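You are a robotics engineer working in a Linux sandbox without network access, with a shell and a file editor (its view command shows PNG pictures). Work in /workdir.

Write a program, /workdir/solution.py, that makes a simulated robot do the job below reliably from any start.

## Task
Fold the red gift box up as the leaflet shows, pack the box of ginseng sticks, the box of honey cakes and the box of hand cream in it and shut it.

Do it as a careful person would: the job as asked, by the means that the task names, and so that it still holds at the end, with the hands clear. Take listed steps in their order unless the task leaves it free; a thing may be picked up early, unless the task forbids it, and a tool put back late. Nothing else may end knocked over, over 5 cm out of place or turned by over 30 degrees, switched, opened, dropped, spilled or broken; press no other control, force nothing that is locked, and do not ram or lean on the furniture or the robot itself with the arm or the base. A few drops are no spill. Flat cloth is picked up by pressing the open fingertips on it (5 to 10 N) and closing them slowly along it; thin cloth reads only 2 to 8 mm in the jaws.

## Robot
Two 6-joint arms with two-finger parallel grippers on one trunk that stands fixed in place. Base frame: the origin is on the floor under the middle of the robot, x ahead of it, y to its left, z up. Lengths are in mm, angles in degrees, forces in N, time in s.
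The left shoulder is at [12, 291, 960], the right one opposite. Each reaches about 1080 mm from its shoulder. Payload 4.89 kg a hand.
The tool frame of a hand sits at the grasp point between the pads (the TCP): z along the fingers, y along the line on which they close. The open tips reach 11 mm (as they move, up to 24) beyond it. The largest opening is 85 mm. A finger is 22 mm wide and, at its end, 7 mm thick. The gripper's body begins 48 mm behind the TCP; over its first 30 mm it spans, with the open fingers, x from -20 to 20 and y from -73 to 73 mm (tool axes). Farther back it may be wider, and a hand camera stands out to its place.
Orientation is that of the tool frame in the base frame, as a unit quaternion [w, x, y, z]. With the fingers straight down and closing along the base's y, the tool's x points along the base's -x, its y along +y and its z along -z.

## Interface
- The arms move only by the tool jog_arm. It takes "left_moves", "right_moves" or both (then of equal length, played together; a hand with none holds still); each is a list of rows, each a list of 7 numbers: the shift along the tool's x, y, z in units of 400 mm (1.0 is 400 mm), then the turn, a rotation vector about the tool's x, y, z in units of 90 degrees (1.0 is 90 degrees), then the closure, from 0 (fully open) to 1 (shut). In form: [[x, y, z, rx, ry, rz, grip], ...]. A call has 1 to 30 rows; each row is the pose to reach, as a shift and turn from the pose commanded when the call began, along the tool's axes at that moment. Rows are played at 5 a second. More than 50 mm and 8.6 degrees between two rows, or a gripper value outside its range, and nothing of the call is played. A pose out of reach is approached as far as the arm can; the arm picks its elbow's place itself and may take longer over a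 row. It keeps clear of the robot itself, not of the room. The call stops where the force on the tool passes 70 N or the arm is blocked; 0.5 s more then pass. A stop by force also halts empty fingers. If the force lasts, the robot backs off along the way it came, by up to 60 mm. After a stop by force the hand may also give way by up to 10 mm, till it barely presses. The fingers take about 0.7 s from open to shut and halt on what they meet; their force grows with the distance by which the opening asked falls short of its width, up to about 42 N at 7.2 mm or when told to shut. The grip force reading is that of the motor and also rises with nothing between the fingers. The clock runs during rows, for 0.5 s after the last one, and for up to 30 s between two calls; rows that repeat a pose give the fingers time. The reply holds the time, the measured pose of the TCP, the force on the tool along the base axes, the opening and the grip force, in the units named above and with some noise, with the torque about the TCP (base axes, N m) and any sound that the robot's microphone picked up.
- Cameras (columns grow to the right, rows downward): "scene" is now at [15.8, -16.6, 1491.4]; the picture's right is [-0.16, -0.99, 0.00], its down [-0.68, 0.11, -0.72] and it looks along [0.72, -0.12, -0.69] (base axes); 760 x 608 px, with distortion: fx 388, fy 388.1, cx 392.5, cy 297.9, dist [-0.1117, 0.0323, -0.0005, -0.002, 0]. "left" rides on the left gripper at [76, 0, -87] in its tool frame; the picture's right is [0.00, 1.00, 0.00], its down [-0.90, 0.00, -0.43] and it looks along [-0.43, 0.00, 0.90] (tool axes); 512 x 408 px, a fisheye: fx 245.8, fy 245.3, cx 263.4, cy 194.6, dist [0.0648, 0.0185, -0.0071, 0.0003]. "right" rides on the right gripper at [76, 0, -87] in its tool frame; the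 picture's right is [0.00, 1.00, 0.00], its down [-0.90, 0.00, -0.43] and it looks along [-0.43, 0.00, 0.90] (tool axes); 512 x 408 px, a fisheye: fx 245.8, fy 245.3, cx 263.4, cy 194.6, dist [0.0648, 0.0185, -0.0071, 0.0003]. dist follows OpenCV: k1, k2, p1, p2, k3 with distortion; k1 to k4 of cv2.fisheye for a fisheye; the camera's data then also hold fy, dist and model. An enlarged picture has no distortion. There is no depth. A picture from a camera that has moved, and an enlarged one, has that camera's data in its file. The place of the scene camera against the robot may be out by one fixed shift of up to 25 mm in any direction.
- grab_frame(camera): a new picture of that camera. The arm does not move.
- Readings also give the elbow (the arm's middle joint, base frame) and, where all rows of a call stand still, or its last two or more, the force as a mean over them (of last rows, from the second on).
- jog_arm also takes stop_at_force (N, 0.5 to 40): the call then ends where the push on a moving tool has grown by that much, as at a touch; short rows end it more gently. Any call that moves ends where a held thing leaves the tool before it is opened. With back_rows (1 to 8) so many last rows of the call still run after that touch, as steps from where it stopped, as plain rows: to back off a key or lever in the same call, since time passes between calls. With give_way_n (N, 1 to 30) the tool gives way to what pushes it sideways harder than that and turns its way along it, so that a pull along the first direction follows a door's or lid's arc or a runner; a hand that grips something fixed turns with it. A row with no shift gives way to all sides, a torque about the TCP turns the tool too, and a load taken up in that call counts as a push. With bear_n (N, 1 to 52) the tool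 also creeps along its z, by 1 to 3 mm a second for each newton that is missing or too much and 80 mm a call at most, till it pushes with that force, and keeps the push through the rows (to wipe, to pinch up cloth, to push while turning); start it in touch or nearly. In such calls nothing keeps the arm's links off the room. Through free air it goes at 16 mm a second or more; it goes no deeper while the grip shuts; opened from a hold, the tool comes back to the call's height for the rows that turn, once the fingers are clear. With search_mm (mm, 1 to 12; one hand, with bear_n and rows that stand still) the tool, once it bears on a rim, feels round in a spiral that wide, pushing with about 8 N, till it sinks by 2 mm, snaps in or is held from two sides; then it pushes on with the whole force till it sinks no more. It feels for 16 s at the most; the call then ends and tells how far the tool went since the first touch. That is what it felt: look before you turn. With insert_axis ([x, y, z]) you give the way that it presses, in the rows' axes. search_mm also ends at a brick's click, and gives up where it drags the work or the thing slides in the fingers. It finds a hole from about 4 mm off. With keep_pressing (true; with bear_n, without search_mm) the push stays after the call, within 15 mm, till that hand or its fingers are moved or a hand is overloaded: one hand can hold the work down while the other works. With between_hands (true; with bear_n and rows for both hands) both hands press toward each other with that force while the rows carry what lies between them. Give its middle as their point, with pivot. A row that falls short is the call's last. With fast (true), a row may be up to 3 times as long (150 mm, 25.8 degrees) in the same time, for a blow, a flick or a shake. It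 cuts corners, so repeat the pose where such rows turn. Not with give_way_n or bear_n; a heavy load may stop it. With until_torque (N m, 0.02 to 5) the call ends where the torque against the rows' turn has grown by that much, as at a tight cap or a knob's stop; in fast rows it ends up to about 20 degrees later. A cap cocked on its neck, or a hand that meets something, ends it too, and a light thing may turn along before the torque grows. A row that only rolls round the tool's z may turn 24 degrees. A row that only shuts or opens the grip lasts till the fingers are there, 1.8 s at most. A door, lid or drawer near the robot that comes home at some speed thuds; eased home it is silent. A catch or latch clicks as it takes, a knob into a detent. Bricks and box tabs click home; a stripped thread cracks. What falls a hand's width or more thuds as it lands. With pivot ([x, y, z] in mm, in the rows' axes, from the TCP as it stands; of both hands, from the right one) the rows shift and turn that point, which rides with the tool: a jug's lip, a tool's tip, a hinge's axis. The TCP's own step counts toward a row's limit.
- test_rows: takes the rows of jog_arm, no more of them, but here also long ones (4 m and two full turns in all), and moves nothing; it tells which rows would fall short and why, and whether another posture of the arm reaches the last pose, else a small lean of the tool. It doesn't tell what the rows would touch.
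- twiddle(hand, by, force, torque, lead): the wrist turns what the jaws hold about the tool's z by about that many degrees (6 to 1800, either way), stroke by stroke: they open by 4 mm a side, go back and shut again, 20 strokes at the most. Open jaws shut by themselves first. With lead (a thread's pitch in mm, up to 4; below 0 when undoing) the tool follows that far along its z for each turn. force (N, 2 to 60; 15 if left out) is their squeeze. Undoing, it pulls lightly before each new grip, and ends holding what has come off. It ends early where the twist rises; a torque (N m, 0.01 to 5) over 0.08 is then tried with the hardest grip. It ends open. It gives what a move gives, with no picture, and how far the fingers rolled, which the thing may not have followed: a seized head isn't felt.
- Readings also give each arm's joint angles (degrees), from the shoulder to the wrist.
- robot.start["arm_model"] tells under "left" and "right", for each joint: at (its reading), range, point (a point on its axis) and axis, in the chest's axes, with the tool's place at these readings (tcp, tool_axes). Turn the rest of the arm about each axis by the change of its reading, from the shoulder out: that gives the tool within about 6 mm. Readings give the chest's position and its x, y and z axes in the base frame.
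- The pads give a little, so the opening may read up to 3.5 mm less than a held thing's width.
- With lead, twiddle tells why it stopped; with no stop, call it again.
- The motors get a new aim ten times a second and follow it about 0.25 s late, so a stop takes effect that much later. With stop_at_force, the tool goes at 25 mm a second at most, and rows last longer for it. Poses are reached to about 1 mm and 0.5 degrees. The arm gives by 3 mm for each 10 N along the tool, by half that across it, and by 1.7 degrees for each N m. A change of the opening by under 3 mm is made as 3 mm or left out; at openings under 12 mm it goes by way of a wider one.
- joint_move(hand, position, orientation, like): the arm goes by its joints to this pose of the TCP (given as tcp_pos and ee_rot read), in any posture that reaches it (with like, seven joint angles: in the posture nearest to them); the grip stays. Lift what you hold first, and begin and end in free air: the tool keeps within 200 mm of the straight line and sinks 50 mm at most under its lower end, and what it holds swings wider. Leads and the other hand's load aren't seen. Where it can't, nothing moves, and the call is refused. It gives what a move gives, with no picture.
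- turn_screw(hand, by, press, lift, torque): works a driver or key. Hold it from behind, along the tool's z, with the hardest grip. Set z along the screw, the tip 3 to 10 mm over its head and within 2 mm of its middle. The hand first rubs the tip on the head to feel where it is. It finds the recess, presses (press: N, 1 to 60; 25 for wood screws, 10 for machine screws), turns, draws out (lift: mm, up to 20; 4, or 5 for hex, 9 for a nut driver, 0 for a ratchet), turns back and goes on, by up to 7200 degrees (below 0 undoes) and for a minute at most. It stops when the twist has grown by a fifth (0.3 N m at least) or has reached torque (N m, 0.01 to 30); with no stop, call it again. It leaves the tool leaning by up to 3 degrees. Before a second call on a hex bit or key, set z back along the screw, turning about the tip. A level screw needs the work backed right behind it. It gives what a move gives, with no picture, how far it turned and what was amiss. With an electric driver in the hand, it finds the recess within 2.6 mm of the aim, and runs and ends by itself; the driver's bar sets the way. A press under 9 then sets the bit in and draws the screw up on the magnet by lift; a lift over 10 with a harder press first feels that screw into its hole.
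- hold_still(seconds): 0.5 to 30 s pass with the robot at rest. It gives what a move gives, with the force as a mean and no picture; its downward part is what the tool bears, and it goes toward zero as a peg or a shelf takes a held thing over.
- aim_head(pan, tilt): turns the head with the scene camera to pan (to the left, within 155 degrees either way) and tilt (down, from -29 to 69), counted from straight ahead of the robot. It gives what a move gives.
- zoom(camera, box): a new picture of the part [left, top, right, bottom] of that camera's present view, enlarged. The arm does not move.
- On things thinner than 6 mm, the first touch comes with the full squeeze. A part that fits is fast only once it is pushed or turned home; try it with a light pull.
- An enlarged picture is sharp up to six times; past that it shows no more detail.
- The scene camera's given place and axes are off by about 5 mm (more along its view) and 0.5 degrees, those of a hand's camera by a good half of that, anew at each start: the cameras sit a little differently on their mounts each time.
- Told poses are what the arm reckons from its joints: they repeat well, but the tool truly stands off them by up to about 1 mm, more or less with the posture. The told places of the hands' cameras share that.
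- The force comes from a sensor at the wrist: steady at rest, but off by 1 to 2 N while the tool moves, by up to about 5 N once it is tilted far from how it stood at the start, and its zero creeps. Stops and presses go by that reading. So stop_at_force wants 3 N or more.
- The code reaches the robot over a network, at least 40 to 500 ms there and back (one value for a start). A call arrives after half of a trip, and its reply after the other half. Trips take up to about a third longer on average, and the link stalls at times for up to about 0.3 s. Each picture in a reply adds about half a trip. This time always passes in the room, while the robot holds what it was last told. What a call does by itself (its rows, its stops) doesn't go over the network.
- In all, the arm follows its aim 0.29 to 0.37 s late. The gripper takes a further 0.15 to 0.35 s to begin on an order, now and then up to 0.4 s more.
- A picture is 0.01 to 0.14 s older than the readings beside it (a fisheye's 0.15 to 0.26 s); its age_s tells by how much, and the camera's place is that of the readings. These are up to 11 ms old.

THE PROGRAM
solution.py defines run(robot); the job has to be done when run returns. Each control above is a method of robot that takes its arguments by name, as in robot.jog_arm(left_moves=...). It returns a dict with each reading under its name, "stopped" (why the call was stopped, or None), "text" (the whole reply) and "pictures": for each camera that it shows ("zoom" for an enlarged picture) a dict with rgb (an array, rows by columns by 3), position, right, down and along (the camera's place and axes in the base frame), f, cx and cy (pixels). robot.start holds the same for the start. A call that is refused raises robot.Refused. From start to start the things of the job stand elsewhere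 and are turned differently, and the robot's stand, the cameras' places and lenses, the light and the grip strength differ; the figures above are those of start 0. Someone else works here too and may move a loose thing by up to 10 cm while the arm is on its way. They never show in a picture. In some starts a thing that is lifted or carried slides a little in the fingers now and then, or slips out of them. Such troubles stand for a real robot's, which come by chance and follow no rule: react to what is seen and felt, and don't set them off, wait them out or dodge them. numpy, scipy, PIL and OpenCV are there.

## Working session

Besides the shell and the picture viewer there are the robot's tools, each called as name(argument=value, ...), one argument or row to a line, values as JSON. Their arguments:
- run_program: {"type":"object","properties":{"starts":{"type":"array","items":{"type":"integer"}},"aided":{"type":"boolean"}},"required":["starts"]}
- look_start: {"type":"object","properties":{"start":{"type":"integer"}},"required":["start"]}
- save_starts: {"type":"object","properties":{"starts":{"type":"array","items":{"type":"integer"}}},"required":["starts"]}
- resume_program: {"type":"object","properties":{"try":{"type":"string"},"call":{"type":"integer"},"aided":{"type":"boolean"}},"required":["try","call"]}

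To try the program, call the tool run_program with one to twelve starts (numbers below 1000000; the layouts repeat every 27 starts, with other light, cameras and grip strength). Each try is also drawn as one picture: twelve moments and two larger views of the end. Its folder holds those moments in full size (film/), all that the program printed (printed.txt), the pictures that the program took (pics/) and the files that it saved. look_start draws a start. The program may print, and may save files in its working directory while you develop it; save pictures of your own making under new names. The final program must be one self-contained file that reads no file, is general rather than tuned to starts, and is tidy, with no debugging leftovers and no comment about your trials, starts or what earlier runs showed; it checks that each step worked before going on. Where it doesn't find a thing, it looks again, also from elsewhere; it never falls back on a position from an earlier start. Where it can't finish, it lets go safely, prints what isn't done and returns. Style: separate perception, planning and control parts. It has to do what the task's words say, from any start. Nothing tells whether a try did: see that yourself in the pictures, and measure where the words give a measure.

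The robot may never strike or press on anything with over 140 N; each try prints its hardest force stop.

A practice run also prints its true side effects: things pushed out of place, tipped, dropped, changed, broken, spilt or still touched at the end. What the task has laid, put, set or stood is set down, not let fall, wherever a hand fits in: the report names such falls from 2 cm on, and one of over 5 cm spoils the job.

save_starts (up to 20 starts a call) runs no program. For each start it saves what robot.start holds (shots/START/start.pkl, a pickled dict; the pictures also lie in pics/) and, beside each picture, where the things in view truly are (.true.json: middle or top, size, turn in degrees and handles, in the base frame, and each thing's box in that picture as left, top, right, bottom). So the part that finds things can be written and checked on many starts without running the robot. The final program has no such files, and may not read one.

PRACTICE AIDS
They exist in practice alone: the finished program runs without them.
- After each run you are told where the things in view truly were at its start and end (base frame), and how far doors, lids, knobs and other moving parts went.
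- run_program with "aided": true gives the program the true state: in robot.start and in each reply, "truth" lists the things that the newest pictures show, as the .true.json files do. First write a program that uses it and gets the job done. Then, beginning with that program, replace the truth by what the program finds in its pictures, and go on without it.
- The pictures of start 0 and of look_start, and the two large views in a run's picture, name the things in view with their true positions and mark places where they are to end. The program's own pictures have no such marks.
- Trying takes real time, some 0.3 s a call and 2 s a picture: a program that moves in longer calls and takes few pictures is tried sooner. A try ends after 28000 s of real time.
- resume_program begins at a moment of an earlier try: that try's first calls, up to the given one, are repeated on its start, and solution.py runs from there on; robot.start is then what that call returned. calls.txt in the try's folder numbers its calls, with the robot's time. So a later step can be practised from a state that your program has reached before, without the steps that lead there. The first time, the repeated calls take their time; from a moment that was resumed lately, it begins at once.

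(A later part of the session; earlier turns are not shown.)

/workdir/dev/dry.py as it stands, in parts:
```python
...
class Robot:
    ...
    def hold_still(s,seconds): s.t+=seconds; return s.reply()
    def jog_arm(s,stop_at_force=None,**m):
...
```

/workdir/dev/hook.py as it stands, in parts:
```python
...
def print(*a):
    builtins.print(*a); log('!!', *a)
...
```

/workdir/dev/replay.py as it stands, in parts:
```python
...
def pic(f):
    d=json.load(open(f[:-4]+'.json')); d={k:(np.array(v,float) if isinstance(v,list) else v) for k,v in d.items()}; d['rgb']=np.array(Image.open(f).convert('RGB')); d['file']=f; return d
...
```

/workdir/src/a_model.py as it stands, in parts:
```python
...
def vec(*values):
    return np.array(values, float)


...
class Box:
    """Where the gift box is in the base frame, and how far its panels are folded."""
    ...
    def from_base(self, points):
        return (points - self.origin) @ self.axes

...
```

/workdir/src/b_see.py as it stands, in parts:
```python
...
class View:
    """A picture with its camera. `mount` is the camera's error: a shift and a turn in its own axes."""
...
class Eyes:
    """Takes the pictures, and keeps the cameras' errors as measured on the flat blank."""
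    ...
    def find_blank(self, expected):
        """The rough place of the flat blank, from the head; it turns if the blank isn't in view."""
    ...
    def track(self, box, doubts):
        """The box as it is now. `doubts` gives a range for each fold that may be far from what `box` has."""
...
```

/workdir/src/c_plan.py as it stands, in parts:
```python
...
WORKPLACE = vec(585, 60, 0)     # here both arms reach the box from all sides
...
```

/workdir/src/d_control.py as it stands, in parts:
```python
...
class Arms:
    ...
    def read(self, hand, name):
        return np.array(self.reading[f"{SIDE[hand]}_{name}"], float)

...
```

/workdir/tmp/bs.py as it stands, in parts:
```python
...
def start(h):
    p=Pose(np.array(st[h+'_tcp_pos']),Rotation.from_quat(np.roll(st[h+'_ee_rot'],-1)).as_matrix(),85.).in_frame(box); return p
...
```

run_program(
  starts=[540054,540055,540056,540057,540060,540065],
)

```text
start 540054: the program ran to its end; ended at 832 s after 434 calls; force stops 0; side effects: none; picture: runs/071_start540054/film.png
truly, at the start (base frame, mm): red gift box middle [716.0, -73.0, 726.0], turned -13.0 degrees; box of ginseng sticks middle [931.0, -405.0, 737.0], turned -40.0 degrees; red gift box inside top [717.0, -69.0, 728.0], turned -13.0 degrees; box of honey cakes middle [991.0, -335.0, 737.0], turned -40.0 degrees; box of hand cream middle [1051.0, -265.0, 737.0], turned -40.0 degrees; red gift box left lid wing middle [647.0, 139.0, 726.0], turned to 0.0 degrees (shut 90.0, open 0.0); red gift box left back ear middle [620.0, 47.0, 726.0], turned to 0.0 degrees (shut 90.0, open 0.0); red gift box left inner wall middle [505.0, -24.0, 726.0], turned to 0.0 degrees (shut 90.0, open 0.0); red gift box left wall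 top middle [544.0, -33.0, 726.0], turned to 0.0 degrees (shut 90.0, open 0.0); red gift box left outer wall middle [584.0, -42.0, 726.0], turned to -0.0 degrees (shut 90.0, open 0.0); red gift box lid middle [760.0, 114.0, 726.0], turned to -0.0 degrees (shut 90.0, open 0.0); red gift box back wall middle [738.0, 21.0, 726.0], turned to -0.0 degrees (shut 90.0, open 0.0); red gift box front wall middle [695.0, -167.0, 726.0], turned to 0.0 degrees (shut 90.0, open 0.0); red gift box tuck flap middle [780.0, 202.0, 726.0], turned to -0.0 degrees (shut 90.0, open 0.0); red gift box left front ear middle [577.0, -138.0, 726.0], turned to -0.0 degrees (shut 90.0, open 0.0); red gift box right front ear middle [813.0, -193.0, 726.0], turned to -0.0 degrees (shut 90.0, open 0.0)
truly, at the end (base frame, mm): red gift box middle [578.0, 61.0, 726.0], turned -88.0 degrees; red gift box left wall top middle [575.0, 156.0, 801.0], turned to 92.2 degrees (shut 90.0, open 0.0); red gift box right wall top middle [581.0, -34.0, 801.0], turned to 93.0 degrees (shut 90.0, open 0.0); red gift box left outer wall middle [575.0, 159.0, 764.0], turned to 89.6 degrees (shut 90.0, open 0.0); red gift box right front ear middle [549.0, -35.0, 763.0], turned to 89.5 degrees (shut 90.0, open 0.0); red gift box right outer wall middle [582.0, -38.0, 764.0], turned to 89.7 degrees (shut 90.0, open 0.0); red gift box left front ear middle [543.0, 155.0, 763.0], turned to 89.5 degrees (shut 90.0, open 0.0); red gift box left inner wall middle [576.0, 152.0, 764.0], turned to 87.2 degrees (shut 90.0, open 0.0); red gift box left lid wing middle [577.0, 145.0, 772.0], turned to 94.9 degrees (shut 90.0, open 0.0); red gift box right inner wall middle [581.0, -31.0, 764.0], turned to 86.4 degrees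 (shut 90.0, open 0.0); red gift box right lid wing middle [583.0, -23.0, 772.0], turned to 96.0 degrees (shut 90.0, open 0.0); red gift box lid middle [579.0, 61.0, 800.0], turned to 90.8 degrees (shut 90.0, open 0.0); red gift box tuck flap middle [522.0, 59.0, 764.0], turned to 88.8 degrees (shut 90.0, open 0.0); red gift box front wall middle [519.0, 59.0, 764.0], turned to 89.4 degrees (shut 90.0, open 0.0); red gift box back wall middle [637.0, 63.0, 764.0], turned to 90.9 degrees (shut 90.0, open 0.0)
truly, parts that move: red gift box left lid wing turns from 90 (shut) to 0 (open) degrees: 0 at the start, 0 to 160.9 on the way, 94.9 at the end; red gift box left back ear turns from 90 (shut) to 0 (open) degrees: 0 at the start, -36.9 to 144.6 on the way, 89.5 at the end; red gift box left inner wall turns from 90 (shut) to 0 (open) degrees: 0 at the start, 0 to 109.8 on the way, 87.2 at the end; red gift box left wall top turns from 90 (shut) to 0 (open) degrees: 0 at the start, -0.8 to 96.9 on the way, 92.2 at the end; red gift box left outer wall turns from 90 (shut) to 0 (open) degrees: -0 at the start, -0 to 90.3 on the way, 89.6 at the end; red gift box lid turns from 90 (shut) to 0 (open) degrees: -0 at the start, -1.6 to 90.8 on the way, 90.8 at the end; red gift box back wall turns from 90 (shut) to 0 (open) degrees: -0 at the start, -0.7 to 150.4 on the way, 90.9 at the end; red gift box front wall turns from 90 (shut) to 0 (open) degrees: 0 at the start, 0 to 149.6 on the way, 89.4 at the end
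Could not pack the box of ginseng sticks: it isn't in the fingers
The gift box is folded, packed and shut.

start 540055: the program ran to its end; ended at 804 s after 406 calls; force stops 0; side effects: none; picture: runs/071_start540055/film.png
truly, at the start (base frame, mm): red gift box middle [694.0, -106.0, 726.0], turned -43.0 degrees; box of ginseng sticks middle [931.0, -428.0, 737.0], turned -40.0 degrees; red gift box inside top [696.0, -103.0, 728.0], turned -43.0 degrees; box of honey cakes middle [990.0, -358.0, 737.0], turned -40.0 degrees; box of hand cream middle [1049.0, -287.0, 737.0], turned -40.0 degrees; red gift box left inner wall middle [534.0, 41.0, 726.0], turned to 0.0 degrees (shut 90.0, open 0.0); red gift box left wall top middle [564.0, 14.0, 726.0], turned to 0.0 degrees (shut 90.0, open 0.0); red gift box left outer wall middle [594.0, -14.0, 726.0], turned to -0.0 degrees (shut 90.0, open 0.0); red gift box left back ear middle [669.0, 46.0, 726.0], turned to 0.0 degrees (shut 90.0, open 0.0); red gift box left front ear middle [540.0, -94.0, 726.0], turned to -0.0 degrees (shut 90.0, open 0.0); red gift box left lid wing middle [739.0, 112.0, 726.0], turned to 0.0 degrees (shut 90.0, open 0.0); red gift box right front ear middle [718.0, -259.0, 726.0], turned to -0.0 degrees (shut 90.0, open 0.0); red gift box back wall middle [759.0, -35.0, 726.0], turned to -0.0 degrees (shut 90.0, open 0.0); red gift box front wall middle [628.0, -177.0, 726.0], turned to 0.0 degrees (shut 90.0, open 0.0); red gift box lid middle [824.0, 34.0, 726.0], turned to -0.0 degrees (shut 90.0, open 0.0); red gift box right wall top middle [824.0, -226.0, 726.0], turned to 0.0 degrees (shut 90.0, open 0.0)
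truly, at the end (base frame, mm): red gift box middle [575.0, 63.0, 726.0], turned -89.0 degrees; red gift box left wall top middle [573.0, 158.0, 801.0], turned to 92.3 degrees (shut 90.0, open 0.0); red gift box right wall top middle [577.0, -33.0, 801.0], turned to 92.1 degrees (shut 90.0, open 0.0); red gift box left outer wall middle [573.0, 161.0, 764.0], turned to 89.6 degrees (shut 90.0, open 0.0); red gift box left front ear middle [540.0, 157.0, 763.0], turned to 89.5 degrees (shut 90.0, open 0.0); red gift box right outer wall middle [578.0, -36.0, 764.0], turned to 89.6 degrees (shut 90.0, open 0.0); red gift box right front ear middle [545.0, -33.0, 763.0], turned to 89.5 degrees (shut 90.0, open 0.0); red gift box left inner wall middle [573.0, 154.0, 764.0], turned to 87.1 degrees (shut 90.0, open 0.0); red gift box left lid wing middle [575.0, 147.0, 772.0], turned to 94.9 degrees (shut 90.0, open 0.0); red gift box right inner wall middle [577.0, -29.0, 764.0], turned to 87.3 degrees (shut 90.0, open 0.0); red gift box right lid wing middle [578.0, -22.0, 772.0], turned to 94.7 degrees (shut 90.0, open 0.0); red gift box lid middle [576.0, 63.0, 800.0], turned to 90.1 degrees (shut 90.0, open 0.0); red gift box tuck flap middle [519.0, 61.0, 765.0], turned to 89.6 degrees (shut 90.0, open 0.0); red gift box front wall middle [516.0, 61.0, 764.0], turned to 89.3 degrees (shut 90.0, open 0.0); red gift box back wall middle [634.0, 64.0, 764.0], turned to 91.0 degrees (shut 90.0, open 0.0); gift box leaflet middle [975.0, 254.0, 858.0], turned -50.0 degrees
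truly, parts that move: red gift box left inner wall turns from 90 (shut) to 0 (open) degrees: 0 at the start, 0 to 108.9 on the way, 87.1 at the end; red gift box left wall top turns from 90 (shut) to 0 (open) degrees: 0 at the start, -0.8 to 94.7 on the way, 92.3 at the end; red gift box left outer wall turns from 90 (shut) to 0 (open) degrees: -0 at the start, -0 to 90.3 on the way, 89.6 at the end; red gift box left back ear turns from 90 (shut) to 0 (open) degrees: 0 at the start, -35.1 to 148 on the way, 89.5 at the end; red gift box left front ear turns from 90 (shut) to 0 (open) degrees: -0 at the start, -36 to 145.3 on the way, 89.5 at the end; red gift box left lid wing turns from 90 (shut) to 0 (open) degrees: 0 at the start, 0 to 160.8 on the way, 94.9 at the end; red gift box right front ear turns from 90 (shut) to 0 (open) degrees: -0 at the start, -36 to 148.7 on the way, 89.5 at the end; red gift box back wall turns from 90 (shut) to 0 (open) degrees: -0 at the start, -0.7 to 149.9 on the way, 91 at the end
The gift box is folded, packed and shut.

start 540056: the program ran to its end; ended at 794 s after 408 calls; force stops 0; side effects: none; picture: runs/071_start540056/film.png
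truly, at the start (base frame, mm): red gift box middle [718.0, -179.0, 726.0], turned -15.0 degrees; box of ginseng sticks middle [954.0, -453.0, 737.0], turned -36.0 degrees; red gift box inside top [719.0, -175.0, 728.0], turned -15.0 degrees; box of honey cakes middle [1008.0, -378.0, 737.0], turned -36.0 degrees; box of hand cream middle [1062.0, -304.0, 737.0], turned -36.0 degrees; red gift box left lid wing middle [656.0, 35.0, 726.0], turned to 0.0 degrees (shut 90.0, open 0.0); red gift box left front ear middle [576.0, -240.0, 726.0], turned to -0.0 degrees (shut 90.0, open 0.0); red gift box left back ear middle [625.0, -56.0, 726.0], turned to 0.0 degrees (shut 90.0, open 0.0); red gift box front wall middle [693.0, -272.0, 726.0], turned to 0.0 degrees (shut 90.0, open 0.0); red gift box left wall top middle [547.0, -134.0, 726.0], turned to 0.0 degrees (shut 90.0, open 0.0); red gift box left outer wall middle [586.0, -145.0, 726.0], turned to -0.0 degrees (shut 90.0, open 0.0); red gift box left inner wall middle [508.0, -124.0, 726.0], turned to 0.0 degrees (shut 90.0, open 0.0); red gift box lid middle [767.0, 6.0, 726.0], turned to -0.0 degrees (shut 90.0, open 0.0); red gift box back wall middle [743.0, -86.0, 726.0], turned to -0.0 degrees (shut 90.0, open 0.0); red gift box tuck flap middle [790.0, 94.0, 726.0], turned to -0.0 degrees (shut 90.0, open 0.0); red gift box right front ear middle [811.0, -302.0, 726.0], turned to -0.0 degrees (shut 90.0, open 0.0)
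truly, at the end (base frame, mm): red gift box middle [578.0, 62.0, 726.0], turned -89.0 degrees; red gift box left wall top middle [576.0, 157.0, 801.0], turned to 92.4 degrees (shut 90.0, open 0.0); red gift box right wall top middle [579.0, -33.0, 801.0], turned to 92.3 degrees (shut 90.0, open 0.0); red gift box left outer wall middle [576.0, 161.0, 764.0], turned to 89.6 degrees (shut 90.0, open 0.0); red gift box left front ear middle [543.0, 157.0, 763.0], turned to 89.5 degrees (shut 90.0, open 0.0); red gift box right outer wall middle [579.0, -36.0, 764.0], turned to 89.6 degrees (shut 90.0, open 0.0); red gift box right front ear middle [547.0, -34.0, 763.0], turned to 89.5 degrees (shut 90.0, open 0.0); red gift box left inner wall middle [576.0, 154.0, 764.0], turned to 87.0 degrees (shut 90.0, open 0.0); red gift box left lid wing middle [578.0, 147.0, 771.0], turned to 94.8 degrees (shut 90.0, open 0.0); red gift box right inner wall middle [579.0, -29.0, 764.0], turned to 87.1 degrees (shut 90.0, open 0.0); red gift box right lid wing middle [581.0, -22.0, 771.0], turned to 95.6 degrees (shut 90.0, open 0.0); red gift box lid middle [578.0, 62.0, 799.0], turned to 91.3 degrees (shut 90.0, open 0.0); red gift box front wall middle [518.0, 61.0, 764.0], turned to 89.3 degrees (shut 90.0, open 0.0); red gift box tuck flap middle [521.0, 61.0, 763.0], turned to 88.3 degrees (shut 90.0, open 0.0); red gift box back wall middle [636.0, 63.0, 764.0], turned to 91.0 degrees (shut 90.0, open 0.0)
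truly, parts that move: red gift box left lid wing turns from 90 (shut) to 0 (open) degrees: 0 at the start, 0 to 160.8 on the way, 94.8 at the end; red gift box left front ear turns from 90 (shut) to 0 (open) degrees: -0 at the start, -38.7 to 147 on the way, 89.5 at the end; red gift box left back ear turns from 90 (shut) to 0 (open) degrees: 0 at the start, -38.8 to 146.6 on the way, 89.5 at the end; red gift box front wall turns from 90 (shut) to 0 (open) degrees: 0 at the start, 0 to 149.7 on the way, 89.3 at the end; red gift box left wall top turns from 90 (shut) to 0 (open) degrees: 0 at the start, -0.7 to 96.4 on the way, 92.4 at the end; red gift box left outer wall turns from 90 (shut) to 0 (open) degrees: -0 at the start, -0 to 90.3 on the way, 89.6 at the end; red gift box left inner wall turns from 90 (shut) to 0 (open) degrees: 0 at the start, 0 to 103.3 on the way, 87 at the end; red gift box lid turns from 90 (shut) to 0 (open) degrees: -0 at the start, -1.8 to 91.3 on the way, 91.3 at the end
The gift box is folded, packed and shut.

start 540057: the program ran to its end; ended at 893 s after 407 calls; force stops 0; side effects: none; picture: runs/071_start540057/film.png
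truly, at the start (base frame, mm): red gift box middle [642.0, -115.0, 726.0], turned -50.0 degrees; box of ginseng sticks middle [903.0, -438.0, 737.0], turned -51.0 degrees; red gift box inside top [645.0, -112.0, 728.0], turned -50.0 degrees; box of honey cakes middle [974.0, -380.0, 737.0], turned -51.0 degrees; box of hand cream middle [1045.0, -321.0, 737.0], turned -51.0 degrees; red gift box right front ear middle [646.0, -269.0, 726.0], turned to -0.0 degrees (shut 90.0, open 0.0); red gift box left inner wall middle [503.0, 52.0, 726.0], turned to 0.0 degrees (shut 90.0, open 0.0); red gift box left wall top middle [529.0, 21.0, 726.0], turned to 0.0 degrees (shut 90.0, open 0.0); red gift box front wall middle [568.0, -176.0, 726.0], turned to -0.0 degrees (shut 90.0, open 0.0); red gift box left back ear middle [638.0, 39.0, 726.0], turned to 0.0 degrees (shut 90.0, open 0.0); red gift box left outer wall middle [555.0, -10.0, 726.0], turned to -0.0 degrees (shut 90.0, open 0.0); red gift box left lid wing middle [716.0, 95.0, 726.0], turned to 0.0 degrees (shut 90.0, open 0.0); red gift box right outer wall middle [729.0, -220.0, 726.0], turned to -0.0 degrees (shut 90.0, open 0.0); red gift box right wall top middle [755.0, -251.0, 726.0], turned to 0.0 degrees (shut 90.0, open 0.0); red gift box left front ear middle [491.0, -82.0, 726.0], turned to -0.0 degrees (shut 90.0, open 0.0); red gift box right inner wall middle [781.0, -282.0, 726.0], turned to 0.0 degrees (shut 90.0, open 0.0)
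truly, at the end (base frame, mm): red gift box middle [582.0, 57.0, 726.0], turned -89.0 degrees; red gift box right wall top middle [584.0, -38.0, 801.0], turned to 90.7 degrees (shut 90.0, open 0.0); red gift box left wall top middle [580.0, 153.0, 801.0], turned to 92.3 degrees (shut 90.0, open 0.0); red gift box right front ear middle [551.0, -38.0, 763.0], turned to 89.5 degrees (shut 90.0, open 0.0); red gift box right outer wall middle [584.0, -41.0, 764.0], turned to 89.6 degrees (shut 90.0, open 0.0); red gift box left outer wall middle [579.0, 156.0, 764.0], turned to 89.6 degrees (shut 90.0, open 0.0); red gift box right inner wall middle [584.0, -34.0, 764.0], turned to 88.8 degrees (shut 90.0, open 0.0); red gift box left front ear middle [547.0, 152.0, 763.0], turned to 89.5 degrees (shut 90.0, open 0.0); red gift box right lid wing middle [585.0, -27.0, 771.0], turned to 95.5 degrees (shut 90.0, open 0.0); red gift box left inner wall middle [580.0, 149.0, 764.0], turned to 87.1 degrees (shut 90.0, open 0.0); red gift box left lid wing middle [582.0, 142.0, 771.0], turned to 95.0 degrees (shut 90.0, open 0.0); red gift box lid middle [582.0, 57.0, 799.0], turned to 91.3 degrees (shut 90.0, open 0.0); red gift box front wall middle [522.0, 56.0, 764.0], turned to 89.3 degrees (shut 90.0, open 0.0); red gift box tuck flap middle [525.0, 56.0, 763.0], turned to 88.3 degrees (shut 90.0, open 0.0); red gift box back wall middle [640.0, 59.0, 764.0], turned to 91.0 degrees (shut 90.0, open 0.0)
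truly, parts that move: red gift box right front ear turns from 90 (shut) to 0 (open) degrees: -0 at the start, -44.5 to 148.2 on the way, 89.5 at the end; red gift box left inner wall turns from 90 (shut) to 0 (open) degrees: 0 at the start, 0 to 109.6 on the way, 87.1 at the end; red gift box left wall top turns from 90 (shut) to 0 (open) degrees: 0 at the start, -0.8 to 94.8 on the way, 92.3 at the end; red gift box front wall turns from 90 (shut) to 0 (open) degrees: -0 at the start, -0 to 151.2 on the way, 89.3 at the end; red gift box left back ear turns from 90 (shut) to 0 (open) degrees: 0 at the start, -35.9 to 148 on the way, 89.5 at the end; red gift box left outer wall turns from 90 (shut) to 0 (open) degrees: -0 at the start, -0 to 90.3 on the way, 89.6 at the end; red gift box left lid wing turns from 90 (shut) to 0 (open) degrees: 0 at the start, 0 to 160.7 on the way, 95 at the end; red gift box right outer wall turns from 90 (shut) to 0 (open) degrees: -0 at the start, -0 to 90.3 on the way, 89.6 at the end
The gift box is folded, packed and shut.

start 540060: the program ran to its end; ended at 844 s after 419 calls; force stops 0; side effects: none; picture: runs/071_start540060/film.png
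truly, at the start (base frame, mm): red gift box middle [663.0, -153.0, 726.0], turned -33.0 degrees; box of ginseng sticks middle [944.0, -423.0, 737.0], turned -29.0 degrees; red gift box inside top [666.0, -150.0, 728.0], turned -33.0 degrees; box of honey cakes middle [988.0, -343.0, 737.0], turned -29.0 degrees; box of hand cream middle [1032.0, -262.0, 737.0], turned -29.0 degrees; red gift box left back ear middle [614.0, -7.0, 726.0], turned to 0.0 degrees (shut 90.0, open 0.0); red gift box left wall top middle [516.0, -56.0, 726.0], turned to 0.0 degrees (shut 90.0, open 0.0); red gift box left outer wall middle [550.0, -78.0, 726.0], turned to -0.0 degrees (shut 90.0, open 0.0); red gift box left inner wall middle [482.0, -34.0, 726.0], turned to 0.0 degrees (shut 90.0, open 0.0); red gift box left lid wing middle [673.0, 70.0, 726.0], turned to 0.0 degrees (shut 90.0, open 0.0); red gift box back wall middle [717.0, -73.0, 726.0], turned to -0.0 degrees (shut 90.0, open 0.0); red gift box left front ear middle [510.0, -166.0, 726.0], turned to -0.0 degrees (shut 90.0, open 0.0); red gift box right front ear middle [712.0, -300.0, 726.0], turned to -0.0 degrees (shut 90.0, open 0.0); red gift box lid middle [769.0, 7.0, 726.0], turned to -0.0 degrees (shut 90.0, open 0.0); red gift box front wall middle [610.0, -234.0, 726.0], turned to -0.0 degrees (shut 90.0, open 0.0); red gift box tuck flap middle [819.0, 83.0, 726.0], turned to -0.0 degrees (shut 90.0, open 0.0)
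truly, at the end (base frame, mm): red gift box middle [579.0, 58.0, 726.0], turned -88.0 degrees; red gift box right wall top middle [581.0, -37.0, 801.0], turned to 92.4 degrees (shut 90.0, open 0.0); red gift box left wall top middle [576.0, 153.0, 801.0], turned to 92.9 degrees (shut 90.0, open 0.0); red gift box right outer wall middle [582.0, -41.0, 764.0], turned to 89.6 degrees (shut 90.0, open 0.0); red gift box right front ear middle [549.0, -38.0, 763.0], turned to 89.5 degrees (shut 90.0, open 0.0); red gift box left outer wall middle [576.0, 156.0, 764.0], turned to 89.7 degrees (shut 90.0, open 0.0); red gift box left front ear middle [543.0, 152.0, 763.0], turned to 89.5 degrees (shut 90.0, open 0.0); red gift box right inner wall middle [581.0, -34.0, 764.0], turned to 87.1 degrees (shut 90.0, open 0.0); red gift box right lid wing middle [583.0, -26.0, 771.0], turned to 95.8 degrees (shut 90.0, open 0.0); red gift box left inner wall middle [576.0, 149.0, 764.0], turned to 86.5 degrees (shut 90.0, open 0.0); red gift box left lid wing middle [578.0, 142.0, 771.0], turned to 95.4 degrees (shut 90.0, open 0.0); red gift box lid middle [579.0, 58.0, 799.0], turned to 91.3 degrees (shut 90.0, open 0.0); red gift box front wall middle [519.0, 56.0, 764.0], turned to 89.4 degrees (shut 90.0, open 0.0); red gift box tuck flap middle [522.0, 56.0, 763.0], turned to 88.3 degrees (shut 90.0, open 0.0); red gift box back wall middle [637.0, 60.0, 764.0], turned to 91.0 degrees (shut 90.0, open 0.0)
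truly, parts that move: red gift box left back ear turns from 90 (shut) to 0 (open) degrees: 0 at the start, -38.3 to 148.1 on the way, 89.5 at the end; red gift box left wall top turns from 90 (shut) to 0 (open) degrees: 0 at the start, -0.8 to 96.8 on the way, 92.9 at the end; red gift box left outer wall turns from 90 (shut) to 0 (open) degrees: -0 at the start, -0 to 90.3 on the way, 89.7 at the end; red gift box left inner wall turns from 90 (shut) to 0 (open) degrees: 0 at the start, 0 to 103.4 on the way, 86.5 at the end; red gift box left lid wing turns from 90 (shut) to 0 (open) degrees: 0 at the start, 0 to 161.5 on the way, 95.4 at the end; red gift box back wall turns from 90 (shut) to 0 (open) degrees: -0 at the start, -0.7 to 150.7 on the way, 91 at the end; red gift box left front ear turns from 90 (shut) to 0 (open) degrees: -0 at the start, -31.7 to 146.8 on the way, 89.5 at the end; red gift box right front ear turns from 90 (shut) to 0 (open) degrees: -0 at the start, -31.7 to 150.7 on the way, 89.5 at the end
The gift box is folded, packed and shut.

start 540065: the program ran to its end; ended at 167 s after 84 calls; force stops 0; side effects: none; picture: runs/071_start540065/film.png
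truly, at the start (base frame, mm): red gift box middle [758.0, -101.0, 726.0], turned -20.0 degrees; box of ginseng sticks middle [961.0, -424.0, 737.0], turned -41.0 degrees; red gift box inside top [759.0, -97.0, 728.0], turned -20.0 degrees; box of honey cakes middle [1022.0, -355.0, 737.0], turned -41.0 degrees; box of hand cream middle [1083.0, -286.0, 737.0], turned -41.0 degrees; red gift box left inner wall middle [554.0, -25.0, 726.0], turned to 0.0 degrees (shut 90.0, open 0.0); red gift box left wall top middle [592.0, -39.0, 726.0], turned to 0.0 degrees (shut 90.0, open 0.0); red gift box left outer wall middle [630.0, -53.0, 726.0], turned to -0.0 degrees (shut 90.0, open 0.0); red gift box left back ear middle [677.0, 31.0, 726.0], turned to 0.0 degrees (shut 90.0, open 0.0); red gift box left lid wing middle [717.0, 119.0, 726.0], turned to 0.0 degrees (shut 90.0, open 0.0); red gift box left front ear middle [611.0, -147.0, 726.0], turned to -0.0 degrees (shut 90.0, open 0.0); red gift box back wall middle [792.0, -10.0, 726.0], turned to -0.0 degrees (shut 90.0, open 0.0); red gift box lid middle [825.0, 79.0, 726.0], turned to -0.0 degrees (shut 90.0, open 0.0); red gift box front wall middle [724.0, -191.0, 726.0], turned to 0.0 degrees (shut 90.0, open 0.0); red gift box tuck flap middle [857.0, 164.0, 726.0], turned to -0.0 degrees (shut 90.0, open 0.0); red gift box right front ear middle [838.0, -232.0, 726.0], turned to -0.0 degrees (shut 90.0, open 0.0)
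truly, at the end (base frame, mm): red gift box middle [742.0, -99.0, 727.0], turned -23.0 degrees; box of ginseng sticks middle [961.0, -424.0, 737.0], turned -41.0 degrees; red gift box inside top [744.0, -96.0, 728.0], turned -23.0 degrees; box of honey cakes middle [1022.0, -355.0, 737.0], turned -41.0 degrees; box of hand cream middle [1083.0, -286.0, 737.0], turned -41.0 degrees; red gift box left front ear middle [593.0, -140.0, 727.0], turned to -0.0 degrees (shut 90.0, open 0.0); red gift box front wall middle [705.0, -188.0, 727.0], turned to -0.0 degrees (shut 90.0, open 0.0); red gift box left outer wall middle [617.0, -47.0, 727.0], turned to 0.0 degrees (shut 90.0, open 0.0); red gift box left wall top middle [579.0, -31.0, 727.0], turned to -0.0 degrees (shut 90.0, open 0.0); red gift box left inner wall middle [542.0, -16.0, 727.0], turned to -0.0 degrees (shut 90.0, open 0.0); red gift box right front ear middle [817.0, -234.0, 727.0], turned to 0.0 degrees (shut 90.0, open 0.0); red gift box left lid wing middle [710.0, 121.0, 727.0], turned to 0.0 degrees (shut 90.0, open 0.0); red gift box left back ear middle [667.0, 35.0, 727.0], turned to 0.0 degrees (shut 90.0, open 0.0); red gift box back wall middle [780.0, -10.0, 726.0], turned to -0.0 degrees (shut 90.0, open 0.0); red gift box right outer wall middle [868.0, -152.0, 727.0], turned to 0.0 degrees (shut 90.0, open 0.0); red gift box tuck flap middle [851.0, 161.0, 727.0], turned to 0.0 degrees (shut 90.0, open 0.0)
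truly, parts that move: red gift box left inner wall turns from 90 (shut) to 0 (open) degrees: 0 at the start, 0 to 0 on the way, -0 at the end; red gift box left wall top turns from 90 (shut) to 0 (open) degrees: 0 at the start, 0 to 0 on the way, -0 at the end; red gift box left outer wall turns from 90 (shut) to 0 (open) degrees: -0 at the start, -0 to -0 on the way, 0 at the end; red gift box left back ear turns from 90 (shut) to 0 (open) degrees: 0 at the start, 0 to 0 on the way, 0 at the end; red gift box left lid wing turns from 90 (shut) to 0 (open) degrees: 0 at the start, 0 to 0 on the way, 0 at the end; red gift box left front ear turns from 90 (shut) to 0 (open) degrees: -0 at the start, -0 to -0 on the way, -0 at the end; red gift box back wall turns from 90 (shut) to 0 (open) degrees: -0 at the start, -0 to -0 on the way, -0 at the end; red gift box lid turns from 90 (shut) to 0 (open) degrees: -0 at the start, -0 to -0 on the way, 0 at the end
Could not slide the blank to the workplace: the fingers find no table
Could not slide the blank to the workplace: the gift box can't be made out
Could not slide the blank to the workplace: right hand out of reach, approached as far as the arm can: row 4 (row 4: joint 3 at its end (1 is at the shoulder); short by 10.0 mm and 0.0 degrees)
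While taking the hands away: left hand out of reach, approached as far as the arm can: row 6 (row 6: the arm would meet the other arm; short by 7.0 mm and 0.0 degrees)
While taking the hands away: left hand out of reach, approached as far as the arm can: row 1 (row 1: the arm would meet the other arm; short by 12.0 mm and 0.0 degrees)
While taking the hands away: right hand out of reach, approached as far as the arm can: row 3 (row 3: joint 3 at its end (1 is at the shoulder); short by 7.0 mm and 0.0 degrees)
While taking the hands away: right hand out of reach, approached as far as the arm can: row 3 (row 3: joint 3 at its end (1 is at the shoulder); short by 13.0 mm and 0.0 degrees)
Could not slide the blank to the workplace: right hand out of reach, approached as far as the arm can: row 4 (row 4: joint 3 at its end (1 is at the shoulder); short by 10.0 mm and 0.0 degrees)
While taking the hands away: left hand out of reach, approached as far as the arm can: row 6 (row 6: the arm would meet the other arm; short by 11.0 mm and 0.0 degrees)
While taking the hands away: left hand out of reach, approached as far as the arm can: row 1 (row 1: the arm would meet the other arm; short by 13.0 mm and 0.0 degrees)
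While taking the hands away: right hand out of reach, approached as far as the arm can: row 3 (row 3: joint 3 at its end (1 is at the shoulder); short by 7.0 mm and 0.0 degrees)
While taking the hands away: right hand out of reach, approached as far as the arm can: row 3 (row 3: joint 3 at its end (1 is at the shoulder); short by 13.0 mm and 0.0 degrees)
Not done: slide the blank to the workplace; crease the front wall; raise the lid end; fold up the front wall; fold up the back wall; turn in the right front ear; turn in the right back ear; turn in the left front ear; turn in the left back ear; set the front and back walls upright; raise the left outer wall; lock the left inner wall; raise the right outer wall; lock the right inner wall; pack the box of ginseng sticks; pack the box of honey cakes; pack the box of hand cream; turn in the right wing; turn in the left wing; crease the flap; shut the lid
```

```bash
cd /workdir && cat runs/071_start540065/calls.txt | awk '{printf "%s:%s:%s ", $1,$2,substr($4,1,4)}'; ls runs/071_start540065/pics | grep png | tr '\n' ' '; cat sheet.py | head -20
```

```text
1:0.2:grab 2:5.7:jog_ 3:6.1:grab 4:6.7:grab 5:9.8:jog_ 6:10.2:grab 7:10.8:grab 8:12.8:jog_ 9:14.8:jog_ 10:16.6:jog_ 11:18.4:jog_ 12:20.3:jog_ 13:22.1:jog_ 14:23.9:jog_ 15:25.7:jog_ 16:27.5:jog_ 17:30.7:jog_ 18:33.8:jog_ 19:37.0:jog_ 20:40.0:jog_ 21:40.4:grab 22:45.1:jog_ 23:45.5:grab 24:46.1:grab 25:48.4:jog_ 26:48.8:grab 27:49.4:grab 28:51.4:jog_ 29:53.4:jog_ 30:55.2:jog_ 31:57.0:jog_ 32:58.9:jog_ 33:60.6:jog_ 34:62.5:jog_ 35:65.9:jog_ 36:69.3:jog_ 37:72.7:jog_ 38:76.1:jog_ 39:79.5:jog_ 40:82.9:jog_ 41:84.7:jog_ 42:85.9:jog_ 43:87.3:jog_ 44:88.9:aim_ 45:89.2:grab 46:93.9:jog_ 47:94.2:grab 48:94.8:grab 49:98.3:jog_ 50:102.3:jog_ 51:104.3:jog_ 52:109.6:jog_ 53:110.0:grab 54:114.5:jog_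 55:114.9:grab 56:115.5:grab 57:117.9:jog_ 58:119.2:hold 59:121.4:jog_ 60:122.8:hold 61:124.0:jog_ 62:125.4:hold 63:128.8:jog_ 64:130.4:jog_ 65:131.8:hold 66:133.4:jog_ 67:134.8:hold 68:138.0:jog_ 69:138.4:grab 70:143.1:jog_ 71:143.5:grab 72:144.1:grab 73:146.4:jog_ 74:147.8:hold 75:150.0:jog_ 76:151.4:hold 77:152.6:jog_ 78:154.0:hold 79:157.4:jog_ 80:158.9:jog_ 81:160.3:hold 82:161.9:jog_ 83:163.3:hold 84:166.7:jog_ 000_left.png 000_right.png 000_scene.png 001_scene.png 004_left.png 005_right.png 007_left.png 008_right.png 028_scene.png 030_left.png 032_right.png 034_left.png 035_right.png 060_scene.png 062_left.png 063_right.png 071_scene.png 073_left.png 074_right.png 090_scene.png 092_left.png 093_right.png #!/usr/bin/env python3
import sys,glob,os
from PIL import Image,ImageDraw
# sheet.py [run-prefix|-] cols width [numbers...]
runs=sorted(glob.glob('/workdir/runs/*/'))
r=runs[-1] if len(sys.argv)<2 or sys.argv[1]=='-' else [x for x in runs if os.path.basename(x[:-1]).startswith(sys.argv[1])][-1]
cols=int(sys.argv[2]) if len(sys.argv)>2 else 2; w=int(sys.argv[3]) if len(sys.argv)>3 else 600
fs=[f for f in sorted(glob.glob(r+'pics/*.png')) if not os.path.basename(f).startswith('000')]
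if len(sys.argv)>4:
    a=sys.argv[4:]
    if a[0][0]=='-': fs=fs[int(a[0]):]
    elif a[0] in('zoom','left','right','scene'): fs=[f for f in fs if a[0] in os.path.basename(f)]; fs=fs[int(a[1]):(int(a[2]) if len(a)>2 else None)] if len(a)>1 else fs
    else: fs=[f for f in fs if int(os.path.basename(f).split('_')[0]) in map(int,a)]
h=int(w*.8); M=Image.new('RGB',(cols*w,((len(fs)-1)//cols+1)*h))
for i,f in enumerate(fs):
    im=Image.open(f).convert('RGB').resize((w,h),Image.LANCZOS); ImageDraw.Draw(im).text((4,2),os.path.basename(f)[:-4],fill=(0,255,0),font_size=16); M.paste(im,(i%cols*w,i//cols*h))
M.save('/workdir/tmp/s.jpg',quality=88); print(r,len(fs))
```

View /workdir/runs/071_start540065/film.png

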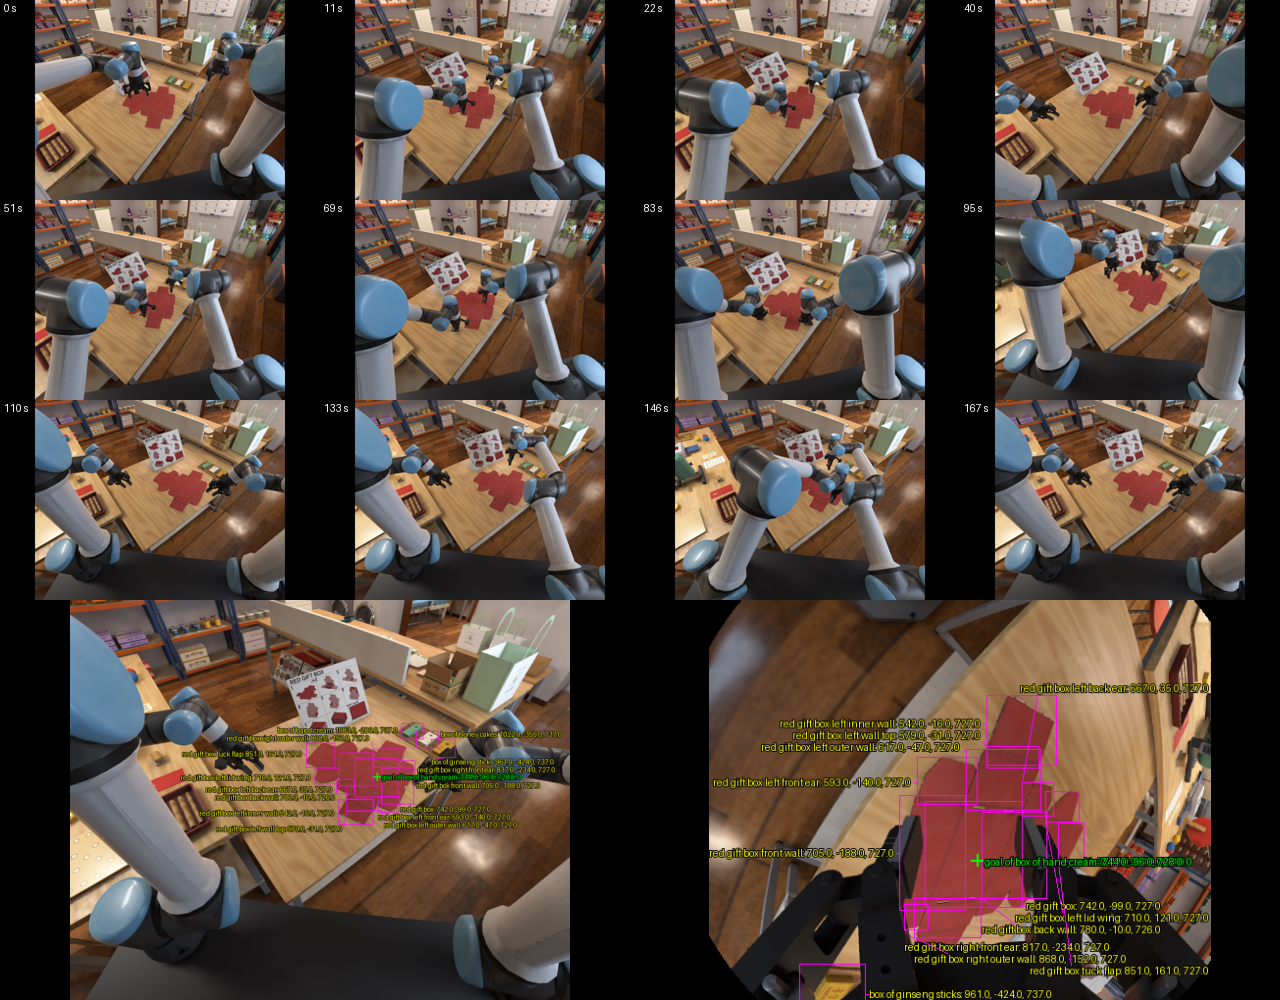

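```bash
cd /workdir && cat > tmp/r65.py <<'E'
exec(open('/workdir/dev/replay.py').read())
P='/workdir/runs/071_start540065/pics/'
E=Eyes(None); V=lambda n,c: View(c,pic(P+f'{n:03d}_{c}.png'),np.zeros(6))
T=Box(vec(758,-101,725),-20)
for sc,prs in((1,((4,5),(7,8))),(28,((30,32),(34,35)))):
    E.view=lambda c:V(sc,'scene'); b,_=E.find_blank(WORKPLACE+725*Z+100*X); print('head',b.origin,b.yaw)
    for l,r in prs:
        E.box_views=lambda b:[V(l,'left'),V(r,'right')]; b=E.track(b,{}); print(' track',b.origin,round(b.yaw,1),T.from_base(b.origin))
E
python3 tmp/r65.py; python3 sheet.py 071_start540065 4 470 7 8 34 35; cp solution.py tmp/keep.py; cat > solution.py <<'E'
def run(robot):
    print(robot.start["text"][:1500])
E
```

```text
head [ 779. -103.  725.] -20
 track [ 757.8 -104.6  726.2] -20.6 [ 1.  -3.5  1.2]
 track [ 757.4 -104.4  726.9] -20.6 [ 0.6 -3.4  1.9]
head [ 779. -103.  725.] -20
 track [ 758.  -104.9  726.2] -20.6 [ 1.3 -3.7  1.2]
 track [ 757.6 -104.5  727. ] -20.6 [ 0.8 -3.4  2. ]
/workdir/runs/071_start540065/ 4
```

View /workdir/tmp/s.jpg

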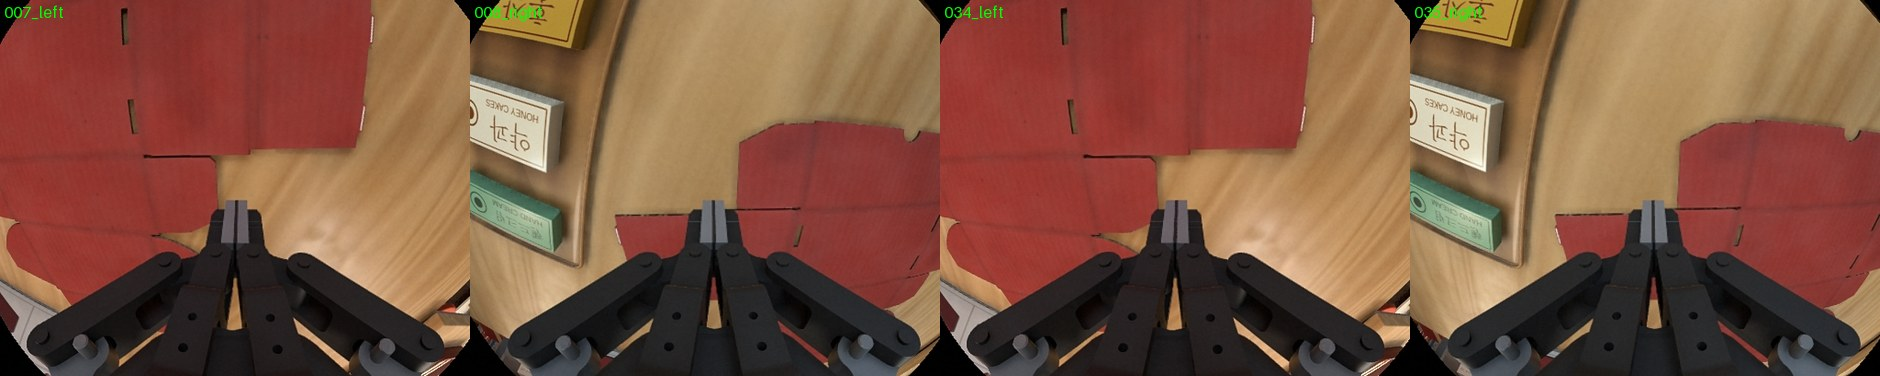

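resume_program(
  try="071_start540065",
  call=34,
  aided=true,
)

```text
start 540065: the program ran to its end; ended at 63 s after 0 calls; force stops 0; side effects: none; picture: runs/072_start540065/film.png
truly, at the start (base frame, mm): red gift box middle [758.0, -101.0, 726.0], turned -20.0 degrees; box of ginseng sticks middle [961.0, -424.0, 737.0], turned -41.0 degrees; red gift box inside top [759.0, -97.0, 728.0], turned -20.0 degrees; box of honey cakes middle [1022.0, -355.0, 737.0], turned -41.0 degrees; box of hand cream middle [1083.0, -286.0, 737.0], turned -41.0 degrees; red gift box left inner wall middle [554.0, -25.0, 726.0], turned to 0.0 degrees (shut 90.0, open 0.0); red gift box left wall top middle [592.0, -39.0, 726.0], turned to 0.0 degrees (shut 90.0, open 0.0); red gift box left outer wall middle [630.0, -53.0, 726.0], turned to -0.0 degrees (shut 90.0, open 0.0); red gift box left back ear middle [677.0, 31.0, 726.0], turned to 0.0 degrees (shut 90.0, open 0.0); red gift box left lid wing middle [717.0, 119.0, 726.0], turned to 0.0 degrees (shut 90.0, open 0.0); red gift box left front ear middle [611.0, -147.0, 726.0], turned to -0.0 degrees (shut 90.0, open 0.0); red gift box back wall middle [792.0, -10.0, 726.0], turned to -0.0 degrees (shut 90.0, open 0.0); red gift box lid middle [825.0, 79.0, 726.0], turned to -0.0 degrees (shut 90.0, open 0.0); red gift box front wall middle [724.0, -191.0, 726.0], turned to 0.0 degrees (shut 90.0, open 0.0); red gift box tuck flap middle [857.0, 164.0, 726.0], turned to -0.0 degrees (shut 90.0, open 0.0); red gift box right front ear middle [838.0, -232.0, 726.0], turned to -0.0 degrees (shut 90.0, open 0.0)
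truly, at the end (base frame, mm): red gift box middle [758.0, -102.0, 727.0], turned -20.0 degrees; box of ginseng sticks middle [961.0, -424.0, 737.0], turned -41.0 degrees; red gift box inside top [759.0, -98.0, 728.0], turned -20.0 degrees; box of honey cakes middle [1022.0, -355.0, 737.0], turned -41.0 degrees; box of hand cream middle [1083.0, -286.0, 737.0], turned -41.0 degrees; red gift box right front ear middle [840.0, -233.0, 727.0], turned to 0.0 degrees (shut 90.0, open 0.0); red gift box left back ear middle [677.0, 29.0, 727.0], turned to 0.0 degrees (shut 90.0, open 0.0); red gift box left outer wall middle [630.0, -55.0, 727.0], turned to -0.0 degrees (shut 90.0, open 0.0); red gift box left wall top middle [592.0, -41.0, 727.0], turned to 0.0 degrees (shut 90.0, open 0.0); red gift box right wall top middle [924.0, -163.0, 727.0], turned to -0.0 degrees (shut 90.0, open 0.0); red gift box right outer wall middle [886.0, -149.0, 727.0], turned to 0.0 degrees (shut 90.0, open 0.0); red gift box left inner wall middle [554.0, -28.0, 727.0], turned to -0.0 degrees (shut 90.0, open 0.0); red gift box right inner wall middle [962.0, -176.0, 727.0], turned to -0.0 degrees (shut 90.0, open 0.0); red gift box left lid wing middle [715.0, 117.0, 727.0], turned to 0.0 degrees (shut 90.0, open 0.0); red gift box back wall middle [791.0, -11.0, 727.0], turned to -0.0 degrees (shut 90.0, open 0.0); red gift box front wall middle [725.0, -193.0, 727.0], turned to 0.0 degrees (shut 90.0, open 0.0)
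truly, parts that move: red gift box left inner wall turns from 90 (shut) to 0 (open) degrees: 0 at the start, 0 to 0 on the way, -0 at the end; red gift box left wall top turns from 90 (shut) to 0 (open) degrees: 0 at the start, 0 to 0 on the way, 0 at the end; red gift box left outer wall turns from 90 (shut) to 0 (open) degrees: -0 at the start, -0 to -0 on the way, -0 at the end; red gift box left back ear turns from 90 (shut) to 0 (open) degrees: 0 at the start, 0 to 0 on the way, 0 at the end; red gift box left lid wing turns from 90 (shut) to 0 (open) degrees: 0 at the start, 0 to 0 on the way, 0 at the end; red gift box left front ear turns from 90 (shut) to 0 (open) degrees: -0 at the start, -0 to -0 on the way, -0 at the end; red gift box back wall turns from 90 (shut) to 0 (open) degrees: -0 at the start, -0 to -0 on the way, -0 at the end; red gift box lid turns from 90 (shut) to 0 (open) degrees: -0 at the start, -0 to -0 on the way, -0 at the end
time_s: 62.5
left_tcp_pos: [635.4, 18.8, 749.1]
left_ee_rot: [0.001, -0.571, 0.821, -0.001]
left_contact_force: [-0.8, 1.1, 0.7]
left_moment: [-0.13, -0.02, 0.0]
left_finger_gap: 0.0
left_gripper_force: 22.2
left_joint angles: [23.9, 45.3, 0.0, 87.8, 133.2, 90.1, 93.5]
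left_elbow: [333.1, 291.0, 1259.1]
right_tcp_pos: [879.2, -227.0, 751.5]
right_ee_rot: [-0.001, -0.571, 0.821, 0.001]
right_contact_force: [1.1, -0.1, 0.2]
right_moment: [0.0, 0.14, 0.0]
right_finger_gap: 0.0
right_gripper_force: 24.1
right_joint angles: [4.1, 62.2, 0.0, 52.7, 114.8, 89.9, -65.5]
right_elbow: [434.0, -385.8, 1158.9]
left joints allow a turn about the tool's z of: [260.0, -80.0]
right joints allow a turn about the tool's z of: [240.0, -110.0]
chest position: [-0.1, -0.1, 960.0]
chest axes: [[1.0, 0.0, 0.0], [0.0, 1.0, 0.0], [0.0, 0.0, 1.0]]
head pan, tilt: [-10.2, 42.3]
```

```bash
cd /workdir && cat > solution.py <<'E'
import numpy as np
def show(tag, r):
    print(tag, *[f"{h[0]} z{r[h+'_tcp_pos'][2]:.1f} F{r[h+'_contact_force'][2]:.1f} m{r[h+'_mean force'][2] if h+'_mean force' in r else None}" for h in ('left','right')])
def run(robot):
    r=robot.start; show('start', r)
    for k in range(3): r=robot.hold_still(seconds=.5); show('rest', r)
    for d in (3,1.5,1,1,1,1,1):
        rows=[[0,0,d/400,0,0,0,1]]*4
        r=robot.jog_arm(left_moves=rows,right_moves=rows); show('move', r)
        r=robot.hold_still(seconds=.5); show('  rest', r)
    r=robot.hold_still(seconds=1); show('  rest1', r)
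    r=robot.hold_still(seconds=1); show('  rest1', r)
E
```

```text
(no output)
```

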